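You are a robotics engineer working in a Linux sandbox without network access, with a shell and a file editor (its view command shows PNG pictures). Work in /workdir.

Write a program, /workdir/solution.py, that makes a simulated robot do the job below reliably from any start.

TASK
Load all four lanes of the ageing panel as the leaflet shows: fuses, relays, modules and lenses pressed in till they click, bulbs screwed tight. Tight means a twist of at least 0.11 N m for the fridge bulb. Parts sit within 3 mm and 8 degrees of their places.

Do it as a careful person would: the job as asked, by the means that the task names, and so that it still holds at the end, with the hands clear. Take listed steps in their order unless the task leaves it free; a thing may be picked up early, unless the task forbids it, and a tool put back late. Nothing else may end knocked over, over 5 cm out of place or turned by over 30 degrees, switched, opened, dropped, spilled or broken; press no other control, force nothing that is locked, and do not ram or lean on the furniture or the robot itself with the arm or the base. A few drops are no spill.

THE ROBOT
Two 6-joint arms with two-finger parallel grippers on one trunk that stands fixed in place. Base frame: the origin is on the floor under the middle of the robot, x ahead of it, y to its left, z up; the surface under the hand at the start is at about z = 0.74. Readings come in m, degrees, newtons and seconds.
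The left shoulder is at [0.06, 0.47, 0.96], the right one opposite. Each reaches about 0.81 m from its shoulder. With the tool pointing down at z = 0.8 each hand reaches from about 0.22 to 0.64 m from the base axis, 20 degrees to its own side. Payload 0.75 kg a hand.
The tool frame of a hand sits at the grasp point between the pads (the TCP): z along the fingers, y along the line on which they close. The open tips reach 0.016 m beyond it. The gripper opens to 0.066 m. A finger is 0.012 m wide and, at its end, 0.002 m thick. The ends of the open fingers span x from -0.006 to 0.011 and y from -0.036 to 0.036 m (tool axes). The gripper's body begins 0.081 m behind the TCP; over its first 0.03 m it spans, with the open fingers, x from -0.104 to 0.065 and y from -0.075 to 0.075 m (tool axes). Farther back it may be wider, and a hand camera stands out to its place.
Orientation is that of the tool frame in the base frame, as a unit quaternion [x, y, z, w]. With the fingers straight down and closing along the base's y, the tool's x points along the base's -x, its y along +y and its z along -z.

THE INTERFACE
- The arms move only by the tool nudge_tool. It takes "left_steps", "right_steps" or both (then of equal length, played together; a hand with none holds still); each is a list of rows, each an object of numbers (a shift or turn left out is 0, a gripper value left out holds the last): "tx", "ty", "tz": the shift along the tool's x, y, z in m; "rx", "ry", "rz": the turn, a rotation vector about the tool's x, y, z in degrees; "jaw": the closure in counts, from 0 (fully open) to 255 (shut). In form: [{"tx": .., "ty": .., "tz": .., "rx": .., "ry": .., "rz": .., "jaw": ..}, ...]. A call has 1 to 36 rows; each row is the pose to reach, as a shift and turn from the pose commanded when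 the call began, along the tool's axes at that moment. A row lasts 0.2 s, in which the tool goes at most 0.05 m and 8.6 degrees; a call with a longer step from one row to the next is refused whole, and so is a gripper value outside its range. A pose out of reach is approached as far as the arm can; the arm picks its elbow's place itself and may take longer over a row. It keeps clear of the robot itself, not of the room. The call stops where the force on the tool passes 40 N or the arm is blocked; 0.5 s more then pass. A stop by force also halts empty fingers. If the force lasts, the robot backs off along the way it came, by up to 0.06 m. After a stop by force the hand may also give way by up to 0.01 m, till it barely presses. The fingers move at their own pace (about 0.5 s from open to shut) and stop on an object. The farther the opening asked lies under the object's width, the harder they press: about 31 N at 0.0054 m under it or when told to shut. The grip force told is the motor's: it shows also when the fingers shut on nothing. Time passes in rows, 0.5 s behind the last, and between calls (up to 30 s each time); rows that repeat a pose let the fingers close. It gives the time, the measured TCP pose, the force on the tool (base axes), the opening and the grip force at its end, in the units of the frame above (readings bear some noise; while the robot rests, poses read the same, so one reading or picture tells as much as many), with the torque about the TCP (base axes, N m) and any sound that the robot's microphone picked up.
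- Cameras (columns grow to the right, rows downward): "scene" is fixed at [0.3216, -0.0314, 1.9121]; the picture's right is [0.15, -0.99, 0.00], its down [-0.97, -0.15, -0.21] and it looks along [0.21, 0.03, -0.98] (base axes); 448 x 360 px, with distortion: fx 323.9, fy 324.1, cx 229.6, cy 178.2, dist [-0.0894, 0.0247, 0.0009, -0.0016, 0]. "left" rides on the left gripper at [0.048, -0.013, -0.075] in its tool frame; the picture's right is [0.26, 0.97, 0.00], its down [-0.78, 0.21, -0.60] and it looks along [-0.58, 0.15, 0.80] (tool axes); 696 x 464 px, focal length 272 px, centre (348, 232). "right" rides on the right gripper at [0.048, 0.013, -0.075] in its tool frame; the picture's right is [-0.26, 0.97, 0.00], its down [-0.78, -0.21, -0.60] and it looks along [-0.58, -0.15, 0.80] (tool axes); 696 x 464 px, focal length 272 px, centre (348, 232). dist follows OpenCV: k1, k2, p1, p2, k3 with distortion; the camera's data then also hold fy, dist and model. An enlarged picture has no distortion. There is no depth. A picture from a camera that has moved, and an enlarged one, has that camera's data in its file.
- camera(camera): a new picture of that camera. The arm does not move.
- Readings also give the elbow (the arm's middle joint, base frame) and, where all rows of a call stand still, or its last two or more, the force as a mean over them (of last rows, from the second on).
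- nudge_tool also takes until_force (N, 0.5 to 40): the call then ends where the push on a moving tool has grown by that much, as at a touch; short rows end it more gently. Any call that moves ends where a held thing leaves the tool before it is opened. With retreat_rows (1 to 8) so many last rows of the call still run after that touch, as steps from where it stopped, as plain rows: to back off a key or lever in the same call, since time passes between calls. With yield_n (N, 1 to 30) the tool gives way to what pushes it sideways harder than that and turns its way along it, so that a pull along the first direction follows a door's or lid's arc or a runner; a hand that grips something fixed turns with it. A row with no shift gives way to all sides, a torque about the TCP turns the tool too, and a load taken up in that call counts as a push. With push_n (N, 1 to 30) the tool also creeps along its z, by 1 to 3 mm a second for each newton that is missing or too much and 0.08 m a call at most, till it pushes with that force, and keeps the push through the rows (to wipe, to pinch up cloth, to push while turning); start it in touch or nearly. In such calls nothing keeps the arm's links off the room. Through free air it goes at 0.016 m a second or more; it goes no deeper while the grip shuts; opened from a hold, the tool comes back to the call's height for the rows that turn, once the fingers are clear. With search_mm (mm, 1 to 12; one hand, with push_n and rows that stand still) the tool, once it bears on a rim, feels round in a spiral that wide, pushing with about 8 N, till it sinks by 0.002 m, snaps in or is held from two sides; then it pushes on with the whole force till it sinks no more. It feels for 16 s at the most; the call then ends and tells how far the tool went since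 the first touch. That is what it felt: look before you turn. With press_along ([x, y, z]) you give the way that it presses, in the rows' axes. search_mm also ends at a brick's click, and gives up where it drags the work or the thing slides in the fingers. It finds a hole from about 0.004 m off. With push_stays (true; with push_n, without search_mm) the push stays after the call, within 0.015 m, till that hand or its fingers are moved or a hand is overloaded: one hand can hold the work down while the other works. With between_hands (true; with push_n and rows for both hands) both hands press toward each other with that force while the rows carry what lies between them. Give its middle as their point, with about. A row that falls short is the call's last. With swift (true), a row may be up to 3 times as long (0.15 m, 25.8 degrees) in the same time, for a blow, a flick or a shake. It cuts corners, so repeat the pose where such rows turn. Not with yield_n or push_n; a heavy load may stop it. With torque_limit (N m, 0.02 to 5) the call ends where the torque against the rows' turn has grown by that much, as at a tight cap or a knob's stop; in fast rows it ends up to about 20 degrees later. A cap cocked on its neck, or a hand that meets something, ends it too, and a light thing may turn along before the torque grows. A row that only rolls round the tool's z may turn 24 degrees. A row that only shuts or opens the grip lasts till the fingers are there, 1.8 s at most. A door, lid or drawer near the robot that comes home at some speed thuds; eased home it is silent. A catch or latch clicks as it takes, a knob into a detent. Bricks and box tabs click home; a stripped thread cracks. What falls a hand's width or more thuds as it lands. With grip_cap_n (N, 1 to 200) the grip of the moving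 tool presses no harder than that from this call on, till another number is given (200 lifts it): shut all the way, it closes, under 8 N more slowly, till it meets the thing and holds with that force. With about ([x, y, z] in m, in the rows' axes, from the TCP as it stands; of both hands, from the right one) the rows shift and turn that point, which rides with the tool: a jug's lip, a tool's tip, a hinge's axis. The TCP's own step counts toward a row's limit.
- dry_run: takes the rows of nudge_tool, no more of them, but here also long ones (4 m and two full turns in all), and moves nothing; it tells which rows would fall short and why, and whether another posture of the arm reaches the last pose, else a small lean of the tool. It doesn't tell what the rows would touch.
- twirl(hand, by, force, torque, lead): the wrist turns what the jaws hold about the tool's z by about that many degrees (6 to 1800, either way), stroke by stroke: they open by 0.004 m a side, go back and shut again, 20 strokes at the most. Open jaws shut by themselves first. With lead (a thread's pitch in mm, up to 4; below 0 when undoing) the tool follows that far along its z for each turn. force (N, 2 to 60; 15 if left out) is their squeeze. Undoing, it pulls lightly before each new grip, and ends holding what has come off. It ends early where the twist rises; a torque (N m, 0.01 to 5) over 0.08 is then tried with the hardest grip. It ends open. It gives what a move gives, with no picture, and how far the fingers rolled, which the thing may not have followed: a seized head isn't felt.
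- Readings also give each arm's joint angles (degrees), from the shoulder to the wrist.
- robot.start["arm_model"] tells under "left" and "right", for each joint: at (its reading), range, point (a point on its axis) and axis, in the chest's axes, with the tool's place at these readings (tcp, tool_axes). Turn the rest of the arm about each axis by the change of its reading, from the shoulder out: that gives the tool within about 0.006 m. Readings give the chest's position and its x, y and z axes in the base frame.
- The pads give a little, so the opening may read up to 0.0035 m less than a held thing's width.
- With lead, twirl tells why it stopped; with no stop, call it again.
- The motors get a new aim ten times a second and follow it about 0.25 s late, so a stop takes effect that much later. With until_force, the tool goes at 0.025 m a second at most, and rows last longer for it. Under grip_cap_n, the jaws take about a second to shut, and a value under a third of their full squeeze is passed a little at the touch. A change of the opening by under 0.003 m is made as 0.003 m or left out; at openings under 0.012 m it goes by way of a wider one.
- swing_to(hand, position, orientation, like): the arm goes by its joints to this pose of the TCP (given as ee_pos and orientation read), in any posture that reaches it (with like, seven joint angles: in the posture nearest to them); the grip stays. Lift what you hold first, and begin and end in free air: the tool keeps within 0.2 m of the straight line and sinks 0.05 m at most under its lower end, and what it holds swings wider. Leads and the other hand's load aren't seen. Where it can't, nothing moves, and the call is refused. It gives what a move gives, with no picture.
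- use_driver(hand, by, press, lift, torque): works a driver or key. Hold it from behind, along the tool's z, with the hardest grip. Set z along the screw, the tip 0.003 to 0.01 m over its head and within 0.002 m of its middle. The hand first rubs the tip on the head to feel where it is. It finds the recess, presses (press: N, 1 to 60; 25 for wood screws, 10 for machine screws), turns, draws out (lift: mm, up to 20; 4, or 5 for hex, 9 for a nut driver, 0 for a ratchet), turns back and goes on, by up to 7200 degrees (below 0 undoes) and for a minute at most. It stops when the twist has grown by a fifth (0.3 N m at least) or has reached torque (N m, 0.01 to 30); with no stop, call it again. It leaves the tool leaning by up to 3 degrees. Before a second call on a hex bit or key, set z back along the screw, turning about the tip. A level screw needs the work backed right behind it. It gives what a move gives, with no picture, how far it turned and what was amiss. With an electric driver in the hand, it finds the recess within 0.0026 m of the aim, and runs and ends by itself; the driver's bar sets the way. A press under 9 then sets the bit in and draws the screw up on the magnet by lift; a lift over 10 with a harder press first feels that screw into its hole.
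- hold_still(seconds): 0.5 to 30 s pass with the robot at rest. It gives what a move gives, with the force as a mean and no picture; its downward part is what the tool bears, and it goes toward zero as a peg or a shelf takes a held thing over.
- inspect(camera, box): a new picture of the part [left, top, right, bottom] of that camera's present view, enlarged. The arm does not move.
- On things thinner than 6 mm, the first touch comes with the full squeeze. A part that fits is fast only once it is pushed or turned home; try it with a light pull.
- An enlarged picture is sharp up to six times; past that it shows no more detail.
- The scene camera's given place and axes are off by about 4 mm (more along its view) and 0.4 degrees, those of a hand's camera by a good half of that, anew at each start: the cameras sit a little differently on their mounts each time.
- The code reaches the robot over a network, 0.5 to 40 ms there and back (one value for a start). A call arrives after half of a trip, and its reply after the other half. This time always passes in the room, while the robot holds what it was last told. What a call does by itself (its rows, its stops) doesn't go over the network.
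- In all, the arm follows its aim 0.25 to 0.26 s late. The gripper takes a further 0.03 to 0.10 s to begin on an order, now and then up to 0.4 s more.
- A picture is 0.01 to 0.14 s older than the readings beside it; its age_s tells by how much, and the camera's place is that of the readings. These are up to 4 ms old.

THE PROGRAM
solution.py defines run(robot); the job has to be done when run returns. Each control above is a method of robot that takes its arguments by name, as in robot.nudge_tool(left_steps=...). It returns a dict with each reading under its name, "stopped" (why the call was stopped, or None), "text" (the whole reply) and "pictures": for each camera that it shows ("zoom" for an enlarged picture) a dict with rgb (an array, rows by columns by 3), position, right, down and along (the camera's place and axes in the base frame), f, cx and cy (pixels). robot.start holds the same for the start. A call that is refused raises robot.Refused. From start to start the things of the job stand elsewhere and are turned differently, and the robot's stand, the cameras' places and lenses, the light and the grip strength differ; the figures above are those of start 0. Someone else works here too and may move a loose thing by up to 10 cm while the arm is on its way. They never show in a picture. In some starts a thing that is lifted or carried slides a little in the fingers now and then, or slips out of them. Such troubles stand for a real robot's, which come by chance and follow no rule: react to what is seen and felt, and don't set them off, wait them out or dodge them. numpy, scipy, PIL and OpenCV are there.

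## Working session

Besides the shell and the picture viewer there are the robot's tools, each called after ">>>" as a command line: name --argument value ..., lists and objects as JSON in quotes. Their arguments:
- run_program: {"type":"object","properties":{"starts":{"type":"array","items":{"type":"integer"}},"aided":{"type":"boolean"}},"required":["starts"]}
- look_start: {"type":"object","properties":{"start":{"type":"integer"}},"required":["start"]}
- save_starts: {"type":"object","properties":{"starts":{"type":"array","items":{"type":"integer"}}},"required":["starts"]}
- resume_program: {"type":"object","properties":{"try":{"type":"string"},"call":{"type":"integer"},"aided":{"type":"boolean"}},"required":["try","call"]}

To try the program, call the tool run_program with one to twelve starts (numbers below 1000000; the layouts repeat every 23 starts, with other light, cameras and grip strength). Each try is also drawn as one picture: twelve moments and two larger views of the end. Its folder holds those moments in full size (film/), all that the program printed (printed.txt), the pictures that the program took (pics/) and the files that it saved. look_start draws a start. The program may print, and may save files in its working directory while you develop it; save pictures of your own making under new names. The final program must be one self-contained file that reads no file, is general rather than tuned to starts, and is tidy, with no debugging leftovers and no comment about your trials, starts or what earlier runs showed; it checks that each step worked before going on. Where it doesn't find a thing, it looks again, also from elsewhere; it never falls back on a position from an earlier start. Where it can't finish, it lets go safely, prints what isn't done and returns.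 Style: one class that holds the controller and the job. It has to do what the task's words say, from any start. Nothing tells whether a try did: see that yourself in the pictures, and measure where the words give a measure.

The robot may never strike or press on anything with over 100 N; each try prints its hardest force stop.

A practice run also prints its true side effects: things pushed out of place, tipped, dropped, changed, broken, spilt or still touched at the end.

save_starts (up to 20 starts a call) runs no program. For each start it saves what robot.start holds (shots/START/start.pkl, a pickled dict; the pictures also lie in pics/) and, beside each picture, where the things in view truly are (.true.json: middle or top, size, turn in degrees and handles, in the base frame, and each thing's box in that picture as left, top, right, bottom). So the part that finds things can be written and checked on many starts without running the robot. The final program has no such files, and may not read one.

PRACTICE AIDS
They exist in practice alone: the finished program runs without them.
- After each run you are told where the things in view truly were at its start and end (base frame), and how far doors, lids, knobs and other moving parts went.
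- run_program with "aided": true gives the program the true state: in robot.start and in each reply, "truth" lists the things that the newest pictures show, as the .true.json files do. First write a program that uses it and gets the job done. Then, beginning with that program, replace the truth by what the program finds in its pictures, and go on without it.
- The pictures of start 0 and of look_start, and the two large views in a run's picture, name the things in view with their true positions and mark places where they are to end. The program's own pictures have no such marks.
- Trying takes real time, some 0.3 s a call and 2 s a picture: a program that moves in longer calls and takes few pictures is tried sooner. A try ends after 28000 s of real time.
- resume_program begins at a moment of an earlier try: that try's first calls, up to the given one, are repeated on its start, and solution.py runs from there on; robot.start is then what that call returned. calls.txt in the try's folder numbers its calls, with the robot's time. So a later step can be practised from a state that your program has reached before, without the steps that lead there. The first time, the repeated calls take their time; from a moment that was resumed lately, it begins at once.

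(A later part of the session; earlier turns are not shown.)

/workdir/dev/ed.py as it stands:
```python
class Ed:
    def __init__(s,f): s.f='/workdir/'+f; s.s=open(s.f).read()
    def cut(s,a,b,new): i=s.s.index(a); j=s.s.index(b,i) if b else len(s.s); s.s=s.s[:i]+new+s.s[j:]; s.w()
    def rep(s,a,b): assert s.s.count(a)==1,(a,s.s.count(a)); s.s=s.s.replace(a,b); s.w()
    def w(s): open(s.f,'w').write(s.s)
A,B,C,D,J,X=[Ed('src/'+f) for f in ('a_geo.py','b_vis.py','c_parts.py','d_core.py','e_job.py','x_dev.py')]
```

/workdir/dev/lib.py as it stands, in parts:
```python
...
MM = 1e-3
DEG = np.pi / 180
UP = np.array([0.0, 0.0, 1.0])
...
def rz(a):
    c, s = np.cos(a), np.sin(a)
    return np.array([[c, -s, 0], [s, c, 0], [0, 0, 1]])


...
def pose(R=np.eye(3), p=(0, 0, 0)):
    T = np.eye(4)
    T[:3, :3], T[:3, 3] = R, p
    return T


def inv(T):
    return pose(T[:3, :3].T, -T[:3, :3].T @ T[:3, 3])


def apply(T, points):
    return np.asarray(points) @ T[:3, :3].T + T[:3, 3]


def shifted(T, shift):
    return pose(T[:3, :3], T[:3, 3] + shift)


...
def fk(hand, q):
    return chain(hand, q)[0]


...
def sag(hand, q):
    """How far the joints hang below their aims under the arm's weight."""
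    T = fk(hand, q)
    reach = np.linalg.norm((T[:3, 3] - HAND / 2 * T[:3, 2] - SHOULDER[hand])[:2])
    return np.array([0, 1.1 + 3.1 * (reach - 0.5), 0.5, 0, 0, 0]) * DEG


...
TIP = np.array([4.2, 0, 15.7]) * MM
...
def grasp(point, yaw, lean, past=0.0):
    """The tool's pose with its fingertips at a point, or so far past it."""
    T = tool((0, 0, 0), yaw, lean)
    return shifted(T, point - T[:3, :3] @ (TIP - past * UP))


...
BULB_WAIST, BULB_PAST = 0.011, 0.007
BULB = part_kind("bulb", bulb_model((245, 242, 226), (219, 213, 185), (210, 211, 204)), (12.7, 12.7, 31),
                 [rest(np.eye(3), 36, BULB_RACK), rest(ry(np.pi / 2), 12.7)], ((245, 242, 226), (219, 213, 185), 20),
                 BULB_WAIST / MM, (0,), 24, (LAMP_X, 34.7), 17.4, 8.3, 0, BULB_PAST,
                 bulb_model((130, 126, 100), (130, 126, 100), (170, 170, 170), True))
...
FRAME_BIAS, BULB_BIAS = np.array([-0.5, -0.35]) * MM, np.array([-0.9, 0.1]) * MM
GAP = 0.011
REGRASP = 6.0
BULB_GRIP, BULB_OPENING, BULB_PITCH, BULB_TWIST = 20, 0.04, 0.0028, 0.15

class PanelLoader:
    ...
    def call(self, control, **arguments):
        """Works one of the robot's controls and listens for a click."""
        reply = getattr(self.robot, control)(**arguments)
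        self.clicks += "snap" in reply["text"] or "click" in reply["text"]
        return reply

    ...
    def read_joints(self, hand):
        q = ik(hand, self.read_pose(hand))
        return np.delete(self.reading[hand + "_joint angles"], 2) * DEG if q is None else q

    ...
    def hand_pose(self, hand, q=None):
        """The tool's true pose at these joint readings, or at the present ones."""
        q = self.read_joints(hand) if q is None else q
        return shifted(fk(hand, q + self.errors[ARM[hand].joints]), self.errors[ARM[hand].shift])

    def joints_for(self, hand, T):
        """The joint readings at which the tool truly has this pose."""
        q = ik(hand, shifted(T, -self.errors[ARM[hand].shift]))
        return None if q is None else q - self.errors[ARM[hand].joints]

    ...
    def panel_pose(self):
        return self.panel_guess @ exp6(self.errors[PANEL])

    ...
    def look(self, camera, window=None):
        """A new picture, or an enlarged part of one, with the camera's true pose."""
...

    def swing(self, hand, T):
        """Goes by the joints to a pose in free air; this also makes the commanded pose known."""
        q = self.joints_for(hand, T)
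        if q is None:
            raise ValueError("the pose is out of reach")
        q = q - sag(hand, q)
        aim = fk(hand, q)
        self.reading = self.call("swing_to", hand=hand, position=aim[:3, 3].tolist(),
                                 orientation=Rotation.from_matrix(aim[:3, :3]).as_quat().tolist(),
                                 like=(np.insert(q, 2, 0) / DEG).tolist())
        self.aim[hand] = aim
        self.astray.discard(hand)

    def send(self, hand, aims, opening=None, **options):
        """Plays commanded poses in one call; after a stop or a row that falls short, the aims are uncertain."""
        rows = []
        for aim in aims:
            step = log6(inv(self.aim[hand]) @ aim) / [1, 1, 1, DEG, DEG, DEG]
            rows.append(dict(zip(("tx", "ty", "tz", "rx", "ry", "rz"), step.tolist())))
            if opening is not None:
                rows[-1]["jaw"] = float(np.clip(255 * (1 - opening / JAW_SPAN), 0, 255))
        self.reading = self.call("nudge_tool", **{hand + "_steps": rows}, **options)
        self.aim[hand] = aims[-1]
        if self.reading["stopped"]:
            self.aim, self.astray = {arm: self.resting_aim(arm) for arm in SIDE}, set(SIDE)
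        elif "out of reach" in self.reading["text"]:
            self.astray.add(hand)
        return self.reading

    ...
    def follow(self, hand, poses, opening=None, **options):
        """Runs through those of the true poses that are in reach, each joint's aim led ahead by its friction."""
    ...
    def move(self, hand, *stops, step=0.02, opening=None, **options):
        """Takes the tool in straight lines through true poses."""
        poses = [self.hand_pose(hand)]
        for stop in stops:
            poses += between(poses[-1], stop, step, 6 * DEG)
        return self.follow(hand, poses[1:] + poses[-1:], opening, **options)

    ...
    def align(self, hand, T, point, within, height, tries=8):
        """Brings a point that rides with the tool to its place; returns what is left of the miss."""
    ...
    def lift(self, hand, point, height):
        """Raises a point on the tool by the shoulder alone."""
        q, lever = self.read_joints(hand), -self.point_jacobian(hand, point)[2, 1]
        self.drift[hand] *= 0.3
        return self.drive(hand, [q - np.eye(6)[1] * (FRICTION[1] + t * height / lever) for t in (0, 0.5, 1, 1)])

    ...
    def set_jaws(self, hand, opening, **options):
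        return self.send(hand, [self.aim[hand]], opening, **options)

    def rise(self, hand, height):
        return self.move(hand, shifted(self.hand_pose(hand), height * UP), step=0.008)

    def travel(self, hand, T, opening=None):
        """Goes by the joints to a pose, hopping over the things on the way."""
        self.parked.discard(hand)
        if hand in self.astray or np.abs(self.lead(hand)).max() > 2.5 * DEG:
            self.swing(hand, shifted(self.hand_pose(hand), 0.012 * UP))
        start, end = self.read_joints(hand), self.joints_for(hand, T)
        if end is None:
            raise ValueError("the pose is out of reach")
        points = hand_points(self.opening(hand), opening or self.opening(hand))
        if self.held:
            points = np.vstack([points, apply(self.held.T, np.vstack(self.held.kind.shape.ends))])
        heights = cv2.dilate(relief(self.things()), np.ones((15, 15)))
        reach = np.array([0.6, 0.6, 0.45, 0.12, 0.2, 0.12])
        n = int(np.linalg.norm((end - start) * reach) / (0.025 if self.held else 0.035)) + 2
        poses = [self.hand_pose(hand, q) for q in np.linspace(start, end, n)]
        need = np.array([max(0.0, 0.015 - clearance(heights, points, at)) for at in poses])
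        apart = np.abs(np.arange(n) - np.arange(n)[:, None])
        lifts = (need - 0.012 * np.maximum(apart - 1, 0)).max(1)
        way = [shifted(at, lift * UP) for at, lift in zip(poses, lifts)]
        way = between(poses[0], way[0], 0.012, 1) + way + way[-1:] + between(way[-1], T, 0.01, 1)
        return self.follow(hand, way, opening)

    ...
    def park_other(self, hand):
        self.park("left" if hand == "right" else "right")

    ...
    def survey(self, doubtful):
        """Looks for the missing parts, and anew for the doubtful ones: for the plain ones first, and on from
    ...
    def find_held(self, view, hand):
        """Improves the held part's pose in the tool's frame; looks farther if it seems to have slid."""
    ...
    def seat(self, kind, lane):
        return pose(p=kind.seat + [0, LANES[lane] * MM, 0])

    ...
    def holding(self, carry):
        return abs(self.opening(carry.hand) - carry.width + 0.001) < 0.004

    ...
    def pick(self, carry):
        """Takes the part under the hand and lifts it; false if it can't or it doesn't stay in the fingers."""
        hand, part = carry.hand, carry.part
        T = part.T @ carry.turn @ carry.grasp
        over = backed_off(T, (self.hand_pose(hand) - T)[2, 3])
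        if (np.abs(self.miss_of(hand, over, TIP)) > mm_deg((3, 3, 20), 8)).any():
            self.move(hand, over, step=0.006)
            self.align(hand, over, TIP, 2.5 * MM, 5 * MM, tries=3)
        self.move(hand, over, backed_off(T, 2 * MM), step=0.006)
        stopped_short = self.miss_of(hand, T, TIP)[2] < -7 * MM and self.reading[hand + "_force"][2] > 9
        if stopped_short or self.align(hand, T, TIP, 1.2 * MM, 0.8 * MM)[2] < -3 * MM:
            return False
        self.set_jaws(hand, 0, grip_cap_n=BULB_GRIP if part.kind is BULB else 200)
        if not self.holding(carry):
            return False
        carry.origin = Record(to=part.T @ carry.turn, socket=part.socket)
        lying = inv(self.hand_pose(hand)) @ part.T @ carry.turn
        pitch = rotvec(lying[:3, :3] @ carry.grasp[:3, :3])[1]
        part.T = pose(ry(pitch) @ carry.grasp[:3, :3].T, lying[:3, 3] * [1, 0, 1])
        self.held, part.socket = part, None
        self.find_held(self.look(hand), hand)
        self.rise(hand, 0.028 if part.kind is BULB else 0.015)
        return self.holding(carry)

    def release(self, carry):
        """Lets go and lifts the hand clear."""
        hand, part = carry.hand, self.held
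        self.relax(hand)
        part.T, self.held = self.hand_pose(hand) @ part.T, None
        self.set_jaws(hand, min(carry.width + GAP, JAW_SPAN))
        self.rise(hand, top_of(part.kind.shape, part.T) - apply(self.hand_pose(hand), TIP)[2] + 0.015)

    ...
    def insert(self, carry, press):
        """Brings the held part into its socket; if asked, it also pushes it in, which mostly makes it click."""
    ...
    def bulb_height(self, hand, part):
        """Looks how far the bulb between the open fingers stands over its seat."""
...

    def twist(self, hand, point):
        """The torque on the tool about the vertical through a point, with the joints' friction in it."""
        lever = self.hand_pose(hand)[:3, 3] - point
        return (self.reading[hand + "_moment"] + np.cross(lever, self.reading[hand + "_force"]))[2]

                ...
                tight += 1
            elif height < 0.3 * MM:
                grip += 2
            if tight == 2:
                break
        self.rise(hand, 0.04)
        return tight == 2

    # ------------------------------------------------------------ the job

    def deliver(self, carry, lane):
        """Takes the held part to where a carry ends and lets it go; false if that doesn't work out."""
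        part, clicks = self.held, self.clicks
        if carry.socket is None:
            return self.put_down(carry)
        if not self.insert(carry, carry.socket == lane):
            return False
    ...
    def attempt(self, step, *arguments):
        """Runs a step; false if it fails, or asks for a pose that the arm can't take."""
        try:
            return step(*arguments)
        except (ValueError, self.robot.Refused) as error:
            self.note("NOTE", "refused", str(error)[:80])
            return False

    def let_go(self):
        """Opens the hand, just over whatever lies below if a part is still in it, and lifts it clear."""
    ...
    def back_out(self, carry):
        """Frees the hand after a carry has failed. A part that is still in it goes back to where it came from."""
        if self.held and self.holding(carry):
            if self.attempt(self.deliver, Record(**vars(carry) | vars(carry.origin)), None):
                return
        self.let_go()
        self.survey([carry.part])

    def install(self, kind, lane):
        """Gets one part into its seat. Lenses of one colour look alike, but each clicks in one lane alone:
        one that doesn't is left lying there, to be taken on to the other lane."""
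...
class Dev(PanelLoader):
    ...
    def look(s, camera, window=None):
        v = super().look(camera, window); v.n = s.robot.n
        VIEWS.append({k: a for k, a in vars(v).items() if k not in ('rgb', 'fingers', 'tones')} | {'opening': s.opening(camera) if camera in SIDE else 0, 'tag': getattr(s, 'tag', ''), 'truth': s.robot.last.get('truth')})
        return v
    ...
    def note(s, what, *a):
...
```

```bash
cd /workdir && sed -n '560,640p' runs/046_start506/dev.txt | grep -v -E "^   (al|sight)" | cut -c1-150; python3 - <<'EOF'
import glob,numpy as np
ex=[]
for R in glob.glob('/workdir/runs/04[236]_*'):
    out=[];cur=None
    for l in open(R+'/dev.txt'):
        w=l.split()
        if w[:1]==['stroke']: cur=[];out.append(cur)
        elif w[:1]==['bulb'] and cur is not None: z=float(w[1])
        elif w[:1]==['twist']: cur.append((z,float(w[1])))
    for c in out:
        c=np.array(c); r=c[c[:,0]>1.0,1]; ex+=list(r-np.median(r))
ex=np.array(ex); print(len(ex),np.percentile(ex,[0,1,5,50,95,99,99.9,100]).round(3))
EOF
```

```text
   #382 nu r 2  t 560.5 p 475.8 -199.5 802.4 F -5 -3 2 M -0.06 0.14 -0.02 w 3.8 0.0 
   #383 nu r 5  t 562.0 p 475.1 -200.5 795.1 F -2 -2 4 M -0.06 0.19 -0.05 w 3.8 0.0 
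   #384 nu r 6  t 563.8 p 475.3 -200.3 794.8 F -6 -4 20 M 0.05 0.15 -0.01 w 3.8 0.3 
   pressed 12 [ 0.19  0.16 -0.31 -0.12  0.   -0.  ]
   #385 nu r 6  t 565.5 p 475.4 -200.1 794.7 F 1 0 32 M -0.33 0.49 0.0 w 4.1 0.9 
   pressed 19 [ 0.3   0.38 -0.4  -0.   -0.    0.11]
   #386 nu r 6  t 567.2 p 475.4 -200.1 794.7 F -5 -4 34 M -0.04 0.12 0.09 w 4.1 1.1 
   pressed 24 [ 0.31  0.43 -0.4   0.11 -0.    0.  ]
   #387 nu r 2  t 568.1 p 475.3 -200.3 795.0 F -2 -2 4 M 0.08 -0.02 0.02 w 4.1 0.6 
   #388 nu r 4  t 569.4 p 473.7 -201.5 815.5 F 7 4 -4 M 0.09 -0.19 0.03 w 3.8 0.2 
   #389 nu r 1  t 570.3 p 473.0 -202.3 815.8 F 8 6 -2 M -0.16 0.15 0.01 w 39.8 0.0 
   home module 0.98 0.97 [-0.78 -0.02  2.17 -0.84  1.28 -0.04] at [ 464.7 -206.7  772.7] 
   #391 nu r 1  t 571.7 p 472.9 -202.3 815.9 F 8 5 -3 M -0.18 0.15 0.01 w 3.6 0.1 
   #392 nu r 4  t 573.0 p 474.9 -200.1 801.4 F -5 -3 3 M -0.07 0.18 -0.05 w 3.6 0.1 
   #393 nu r 2  t 573.9 p 475.1 -200.0 801.3 F -5 -3 2 M -0.06 0.13 -0.04 w 3.6 0.1 
   #394 nu r 5  t 575.4 p 473.6 -200.4 795.0 F 0 0 4 M -0.08 0.22 -0.05 w 3.6 0.1 
   #395 nu r 6  t 577.1 p 473.8 -200.2 794.8 F -3 -2 22 M -0.09 0.3 -0.04 w 3.6 0.3 
   pressed 12 [ 0.2   0.18 -0.2  -0.   -0.    0.11]
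   #396 nu r 6  t 578.9 p 473.8 -200.2 794.7 F -6 -6 26 M 0.08 0.07 0.02 w 3.8 0.3 
   pressed 19 [ 0.18  0.25 -0.27  0.12  0.11  0.  ]
   #397 nu r 6  t 580.6 p 473.9 -200.1 794.6 F -4 -2 34 M -0.2 0.3 0.01 w 3.8 0.3 
   pressed 24 [ 0.28  0.35 -0.37  0.12  0.11  0.  ]
   #398 nu r 2  t 581.5 p 473.8 -200.4 794.9 F -2 -2 2 M 0.12 -0.01 0.01 w 3.8 0.7 
   #399 nu r 4  t 582.8 p 474.7 -202.2 816.0 F 8 6 -3 M 0.07 -0.22 0.06 w 3.6 0.2 
   #400 nu r 1  t 583.7 p 475.1 -202.8 816.2 F 9 5 -4 M 0.08 0.0 -0.04 w 39.6 0.1 
   home module 0.98 0.98 [-0.65 -0.07  1.96 -1.41  1.04 -0.15] at [ 464.8 -206.5  772.3] 
   #402 nu r 1  t 585.1 p 474.7 -203.1 816.6 F 8 6 -2 M -0.13 0.09 -0.01 w 3.1 0.1 
   #403 nu r 4  t 586.4 p 475.4 -201.7 800.0 F -1 0 2 M -0.13 0.16 0.0 w 3.1 0.0 
   #404 nu r 5  t 587.9 p 474.3 -202.5 795.0 F -5 -4 6 M 0.1 -0.02 -0.02 w 3.1 0.0 
   #405 nu r 6  t 589.6 p 474.4 -202.4 794.8 F -7 -3 21 M 0.03 0.2 -0.01 w 3.1 0.1 
   pressed 12 [ 0.1   0.08 -0.2  -0.   -0.    0.11]
   #406 nu r 6  t 591.4 p 474.5 -202.3 794.7 F -2 -1 30 M -0.3 0.43 0.03 w 3.4 0.2 
   pressed 19 [ 0.2  0.2 -0.3 -0.   0.   0. ]
   #407 nu r 6  t 593.1 p 474.5 -202.3 794.7 F -7 -6 35 M -0.04 0.17 0.11 w 3.4 1.1 
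   pressed 24 [ 0.2   0.21 -0.3   0.    0.   -0.11]
   #408 nu r 2  t 594.0 p 474.7 -202.2 795.2 F -5 -2 1 M -0.07 0.15 -0.06 w 3.1 0.1 
   #409 nu r 4  t 595.3 p 476.5 -200.9 816.6 F 5 3 -3 M -0.15 0.11 0.01 w 3.1 0.0 
   #410 nu r 1  t 596.2 p 476.7 -200.9 816.9 F 4 2 -3 M -0.06 0.16 -0.02 w 40.3 0.1 
   home module 0.98 0.98 [-0.73  0.08  2.12 -0.45  1.32 -0.09] at [ 464.9 -206.3  772.7] 
   TROUBLE home
   TRUTH []
PLAN module right from [ 0.465 -0.206  0.773] yaw -0 lean 9 q [36, 36, 91, -9, 46, 42] to 3 [ 0.466 -0.206  0.771] yaw -0 lean 10 q [36, 35, 93, -10, 
   #413 nu r 6  t 598.4 p 469.9 -199.9 814.3 F 7 5 -2 M -0.1 0.21 -0.03 w 37.2 0.1 
   find module 1.00 1.00 [-0.4   0.05  0.24  0.41 -0.1  -0.07] at [ 464.5 -206.2  772.9] 
   #415 nu r 6  t 600.5 p 468.1 -199.1 792.8 F 0 1 3 M -0.13 0.18 -0.02 w 37.2 0.1 
   #416 nu r 2  t 601.4 p 468.4 -199.9 792.4 F -4 -2 2 M -0.03 0.03 0.0 w 37.2 0.1 
   #417 nu r 1 {'grip_cap_n': 200} t 602.3 p 468.6 -200.5 792.5 F -6 -4 4 M 0.0 -0.01 -0.01 w 25.0 27.5 
   held module 0.93 0.93 [ 0.61  0.08 -0.92  0.34 -1.05  0.05] at [ 465.2 -206.2  772. ] 
   #419 nu r 3  t 603.6 p 469.0 -201.1 805.9 F 1 1 -5 M 0.09 -0.17 0.05 w 25.0 28.2 heard: pop
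   #420 nu r 5  t 605.1 p 468.5 -200.7 808.6 F -5 -3 2 M -0.18 0.16 0.02 w 25.0 28.1 
   held module 0.96 0.95 [ 0.31 -0.07 -0.43 -0.09 -0.37 -0.04] at [ 465.3 -206.2  787.6] 
   #422 nu r 4  t 606.8 p 468.2 -201.2 796.0 F -2 0 3 M -0.09 0.17 -0.03 w 25.0 28.2 
   held module 0.96 0.93 [-0.15  0.06  0.26  0.09  0.09 -0.09] at [ 464.7 -206.8  775.3] 
   #424 nu r 2  t 608.1 p 470.2 -199.3 799.3 F 6 4 -4 M -0.09 0.19 -0.06 w 25.0 27.8 
   #425 nu r 2  t 609.0 p 470.2 -200.0 799.4 F 5 4 -4 M 0.11 -0.05 -0.03 w 25.0 28.0 
   #426 nu r 2  t 610.0 p 469.7 -200.8 799.5 F 2 1 -2 M 0.15 -0.13 0.03 w 25.0 27.9 
   #427 nu r 5  t 611.5 p 468.9 -200.6 793.2 F -5 -3 5 M 0.11 -0.14 0.0 w 25.0 28.0 
   held module 0.94 0.95 [-0.13  0.02  0.11  0.05  0.12  0.08] at [ 465.3 -206.2  772.6] 
   off [-0.85 -0.29  2.24 -0.24  0.78 -0.17]
   #429 nu r 6  t 613.6 p 469.0 -200.4 791.8 F -6 -5 19 M 0.11 -0.12 0.06 w 25.0 27.9 heard: snap
   pressed 12 [ 0.09  0.15 -1.4  -0.11  0.   -0.24]
   #430 nu r 2  t 614.5 p 469.0 -200.5 791.9 F 1 1 2 M 0.27 -0.02 0.03 w 25.0 27.9 
   #431 nu r 1  t 615.4 p 469.3 -200.9 792.0 F 2 1 -1 M -0.02 0.1 -0.03 w 37.0 0.0 
   #432 nu r 4  t 616.7 p 470.3 -201.5 812.1 F 1 0 -4 M 0.14 -0.16 0.06 w 37.0 0.0 
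1474 [-0.22  -0.09  -0.045  0.     0.045  0.06   0.093  0.1  ]
```

```bash
cd /workdir && sed -n '522,560p' runs/046_start506/dev.txt | grep -v -E "^   (al|sight)" | cut -c1-150; grep -h -o "heard: .*" runs/04[2346]_*/dev.txt | sed 's/ \/.*//' | sort | uniq -c
```

```text
   #360 nu r 1 {'grip_cap_n': 200} t 535.8 p 422.8 -513.4 764.8 F 0 0 6 M 0.05 0.33 0.05 w 25.0 27.9 
   held module 0.98 0.95 [ 0.07 -0.02 -0.11 -0.37  0.08 -0.24] at [ 415.6 -516.1  746.6] 
   #362 nu r 3  t 537.1 p 421.2 -513.2 778.7 F 1 0 -5 M 0.0 -0.17 -0.06 w 25.0 28.0 
   #363 nu r 26  t 542.8 p 471.2 -200.8 811.0 F -6 -4 1 M 0.15 -0.1 -0.02 w 25.0 28.1 
   held module 0.97 0.97 [ 0.03 -0.04  0.02 -0.15 -0.25 -0.01] at [ 466.3 -205.9  791.6] 
   #365 nu r 5  t 544.7 p 469.2 -201.0 798.2 F 1 0 3 M -0.17 0.15 0.04 w 25.0 27.6 
   held module 0.97 0.96 [-0.04  0.03  0.1   0.2   0.05 -0.03] at [ 464.1 -206.1  779. ] 
   #367 nu r 2  t 546.1 p 470.0 -200.4 797.4 F 0 -1 2 M -0.19 0.14 0.01 w 25.0 28.0 
   #368 nu r 2  t 547.0 p 471.6 -200.2 797.6 F -4 -2 1 M 0.14 -0.13 -0.04 w 25.0 28.5 
   #369 nu r 2  t 547.9 p 470.9 -201.4 797.3 F -1 -1 0 M 0.21 -0.13 -0.01 w 25.0 28.0 
   #370 nu r 5  t 549.4 p 470.1 -201.5 791.6 F -3 -2 6 M -0.07 0.11 -0.04 w 25.0 28.0 
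   held module 0.96 0.96 [-0.13  0.02  0.2  -0.13  0.26  0.03] at [ 464.9 -206.7  772.7] 
   off [-0.7  -0.39  2.14 -0.24  0.42  0.05]
   #372 nu r 6  t 551.5 p 470.9 -200.5 791.1 F -2 0 19 M -0.09 0.19 -0.04 w 25.0 28.5 
   pressed 12 [ 0.85  0.98 -0.52 -0.   -0.11  0.  ]
   held module 0.95 0.92 [ 0.39 -0.14 -0.49  0.13 -0.48  0.26] at [ 466.1 -205.8  771.7] 
   after [ 0.47  0.15  1.37 -0.07 -0.23  0.26]
   #374 nu r 6  t 553.6 p 470.6 -201.0 789.1 F -5 -5 24 M 0.17 -0.12 0.03 w 25.0 28.0 
   pressed 20 [-0.37 -0.45 -1.96  0.12  0.22 -0.11]
   held module 0.98 0.95 [-0.32  0.08  1.42 -0.11 -0.01 -0.13] at [ 465.4 -206.2  771.1] 
   after [-0.25 -0.1   0.83 -0.16  0.04 -0.02]
   #376 nu r 2  t 554.9 p 470.6 -201.1 789.3 F 2 2 2 M 0.13 0.0 -0.03 w 25.0 28.1 
   #377 nu r 1  t 555.6 p 470.3 -200.7 788.8 F 4 2 -2 M -0.01 0.05 -0.03 w 37.0 0.0 
   #378 nu r 4  t 556.9 p 470.8 -201.4 811.9 F 1 0 -5 M 0.15 -0.15 0.0 w 37.0 0.0 
   home module 1.00 1.00 [-0.62 -0.    1.71 -0.64  0.8   0.05] at [ 464.9 -206.5  772.1] 
   #380 nu r 1  t 558.3 p 471.3 -201.3 813.6 F 0 0 -4 M 0.09 -0.24 0.05 w 3.8 0.2 
   #381 nu r 4  t 559.6 p 475.6 -199.6 802.4 F -5 -3 2 M -0.09 0.22 -0.07 w 3.8 0.0 
   #382 nu r 2  t 560.5 p 475.8 -199.5 802.4 F -5 -3 2 M -0.06 0.14 -0.02 w 3.8 0.0 
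      3 heard: pop
    511 heard: snap
```

```bash
cd /workdir && cat > /tmp/e3.py <<'EOF'
from ed import *
D.cut('    def swing(self, hand, T):','    def send(self','''    def swing(self, hand, T):
        """Goes by the joints to a pose in free air."""
        q = self.joints_for(hand, T)
        if q is None:
            raise ValueError("the pose is out of reach")
        self.swing_joints(hand, q)

    def swing_joints(self, hand, q, splits=2):
        """Goes to these joint readings, in shorter legs if that is refused; this makes the commanded pose known."""
        aims = q - sag(hand, q)
        aim = fk(hand, aims)
        try:
            self.reading = self.call("swing_to", hand=hand, position=aim[:3, 3].tolist(),
                                     orientation=Rotation.from_matrix(aim[:3, :3]).as_quat().tolist(),
                                     like=(np.insert(aims, 2, 0) / DEG).tolist())
        except self.robot.Refused:
            if not splits:
                raise
            for leg in ((self.read_joints(hand) + q) / 2 + RAISED, q):
                self.swing_joints(hand, leg, splits - 1)
        self.aim[hand] = aim
        self.astray.discard(hand)

''')
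D.rep('''            self.swing(hand, shifted(self.hand_pose(hand), 0.012 * UP))
''','''            q = self.joints_for(hand, shifted(self.hand_pose(hand), 0.012 * UP))
            self.swing_joints(hand, self.read_joints(hand) + RAISED if q is None else q)
''')
D.rep('''        return self.move(hand, shifted(self.hand_pose(hand), height * UP), step=0.008)
''','''        """Raises the tool straight up, or by the shoulder at the end of the arm's reach; returns how far it rose."""
        start = self.hand_pose(hand)
        if self.joints_for(hand, shifted(start, height * UP)) is None:
            self.lift(hand, TIP, height)
        else:
            self.move(hand, shifted(start, height * UP), step=0.008)
        return (self.hand_pose(hand) - start)[2, 3]
''')
D.rep('GAP = 0.011\n','RAISED = np.array([0, -2.5, 1, 0, 0, 0]) * DEG\nGAP = 0.011\n')
D.rep('20, 0.04, 0.0028, 0.15','20, 0.04, 0.0028, 0.13')
J.rep('''        self.held, part.socket = part, None
        self.find_held(self.look(hand), hand)
        self.rise(hand, 0.028 if part.kind is BULB else 0.015)
        return self.holding(carry)
''','''        self.held = part
        self.find_held(self.look(hand), hand)
        if part.kind is BULB and part.socket is not None:
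            self.wind(hand, apply(self.hand_pose(hand), part.T[:3, 3]), [-5, -10, -15])
        if self.rise(hand, 0.015) < 0.004 and part.socket is not None and self.holding(carry):
            self.release(carry)
            return False
        part.socket = None
        if part.kind is BULB:
            self.rise(hand, 0.013)
        return self.holding(carry)
''')
J.cut('    def twist(self, hand, point):','    # ------------------------------------------------------------ the job','''    def wind(self, hand, point, turns):
        """Turns the hand clockwise through these angles about the vertical through a point, as a bulb's thread leads."""
        axis, start = pose(p=point), self.hand_pose(hand)
        way = [shifted(axis @ pose(rz(-turn * DEG)) @ inv(axis) @ start,
                       -(np.sign(turns[-1]) * MM + BULB_PITCH * turn / 360) * UP) for turn in turns]
        self.follow(hand, way + way[-1:])

    def turn_bulb(self, hand, part, yaws, grip):
        """Grips a bulb, turns it through these yaws and lets go; returns the twist, with the joints' friction in it."""
        self.set_jaws(hand, 0, grip_cap_n=grip)
        self.wind(hand, part.T[:3, 3], yaws[0] - yaws)
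        lever = (self.hand_pose(hand) - part.T)[:3, 3]
        twist = (self.reading[hand + "_moment"] + np.cross(lever, self.reading[hand + "_force"]))[2]
        self.note("twist", round(twist, 2), grip, len(yaws))
        self.set_jaws(hand, BULB_OPENING)
        return twist

    def screw(self, part):
        """Turns a bulb in, stroke by stroke, till it sinks no more and the fingers slip on it under the twist.
        The twist shows best in a short stroke; while it is too low, the grip gets harder."""
        stroke = self.stroke(part)
        if stroke is None:
            return False
        hand, yaws, span = stroke.hand, stroke.yaws, np.ptp(stroke.yaws)
        self.note("stroke", hand, stroke.lean, stroke.yaws[[0, -1]])
        self.park_other(hand)

        def at(yaw):
            return grasp(part.T[:3, 3] + BULB_WAIST * UP, yaw, stroke.lean, BULB_PAST)

        def turn_back(way):
            self.follow(hand, [at(yaw) for yaw in [*way, way[-1]]])
            self.align(hand, at(way[-1]), TIP, 1.5 * MM, 2.5 * MM, tries=3)

        part.T = shifted(self.panel_pose() @ self.seat(BULB, part.socket), BULB.perch * UP)
        self.travel(hand, shifted(at(yaws[0]), 0.035 * UP), BULB_OPENING)
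        self.move(hand, at(yaws[0]), step=0.008)
        grip, running, tight, height = BULB_GRIP, [], 0, np.inf
        for count in range(int(1600 / span) + 6):
            turn_back(yaws[::-1] if count else yaws[:1])
            before, height = height, self.bulb_height(hand, part)
            twists, stalled = [self.turn_bulb(hand, part, yaws, grip)], before - 0.2 * MM < height < 1.5 * MM
            if stalled:
                turn_back(yaws[:-5:-1])
                twists.append(self.turn_bulb(hand, part, yaws[-4:], grip))
            if height > 1.5 * MM or not running:
                running += twists
            firm = sum(twist - np.median(running) > BULB_TWIST for twist in twists) * (height < 1.5 * MM)
            tight, grip = tight + firm, grip + 3 * (stalled and not firm)
            if stalled and tight > 1:
                break
        self.rise(hand, 0.04)
        if height < MM and tight < 2:
            print(f"The bulb in lane {part.socket + 1} turns no farther, but its twist isn't confirmed.")
        return height < MM or tight > 1 and stalled

''')
J.rep('''        """Frees the hand after a carry has failed. A part that is still in it goes back to where it came from."""
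        if self.held and self.holding(carry):
            if self.attempt(self.deliver, Record(**vars(carry) | vars(carry.origin)), None):
                return
        self.let_go()
        self.survey([carry.part])
''','''        """Frees the hand after a carry has failed. A part that is still in it goes back to where it came from."""
        if self.held and self.holding(carry):
            if self.attempt(self.deliver, Record(**vars(carry) | vars(carry.origin)), None):
                return
        lost = self.held or carry.part.socket is None
        self.let_go()
        if lost:
            self.survey([carry.part])
''')
EOF
PYTHONPATH=dev:$PYTHONPATH python3 /tmp/e3.py && grep -n "self.rise(" src/*.py | cut -c1-170
```

```text
src/e_job.py:233:        if self.rise(hand, 0.015) < 0.004 and part.socket is not None and self.holding(carry):
src/e_job.py:238:            self.rise(hand, 0.013)
src/e_job.py:247:        self.rise(hand, top_of(part.kind.shape, part.T) - apply(self.hand_pose(hand), TIP)[2] + 0.015)
src/e_job.py:514:        self.rise(hand, 0.04)
src/e_job.py:550:            self.rise(carry.hand, (height_at(relief(self.things()), corners) - corners[:, 2]).max() + MM)
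src/e_job.py:554:        self.rise(carry.hand, 0.04)
```

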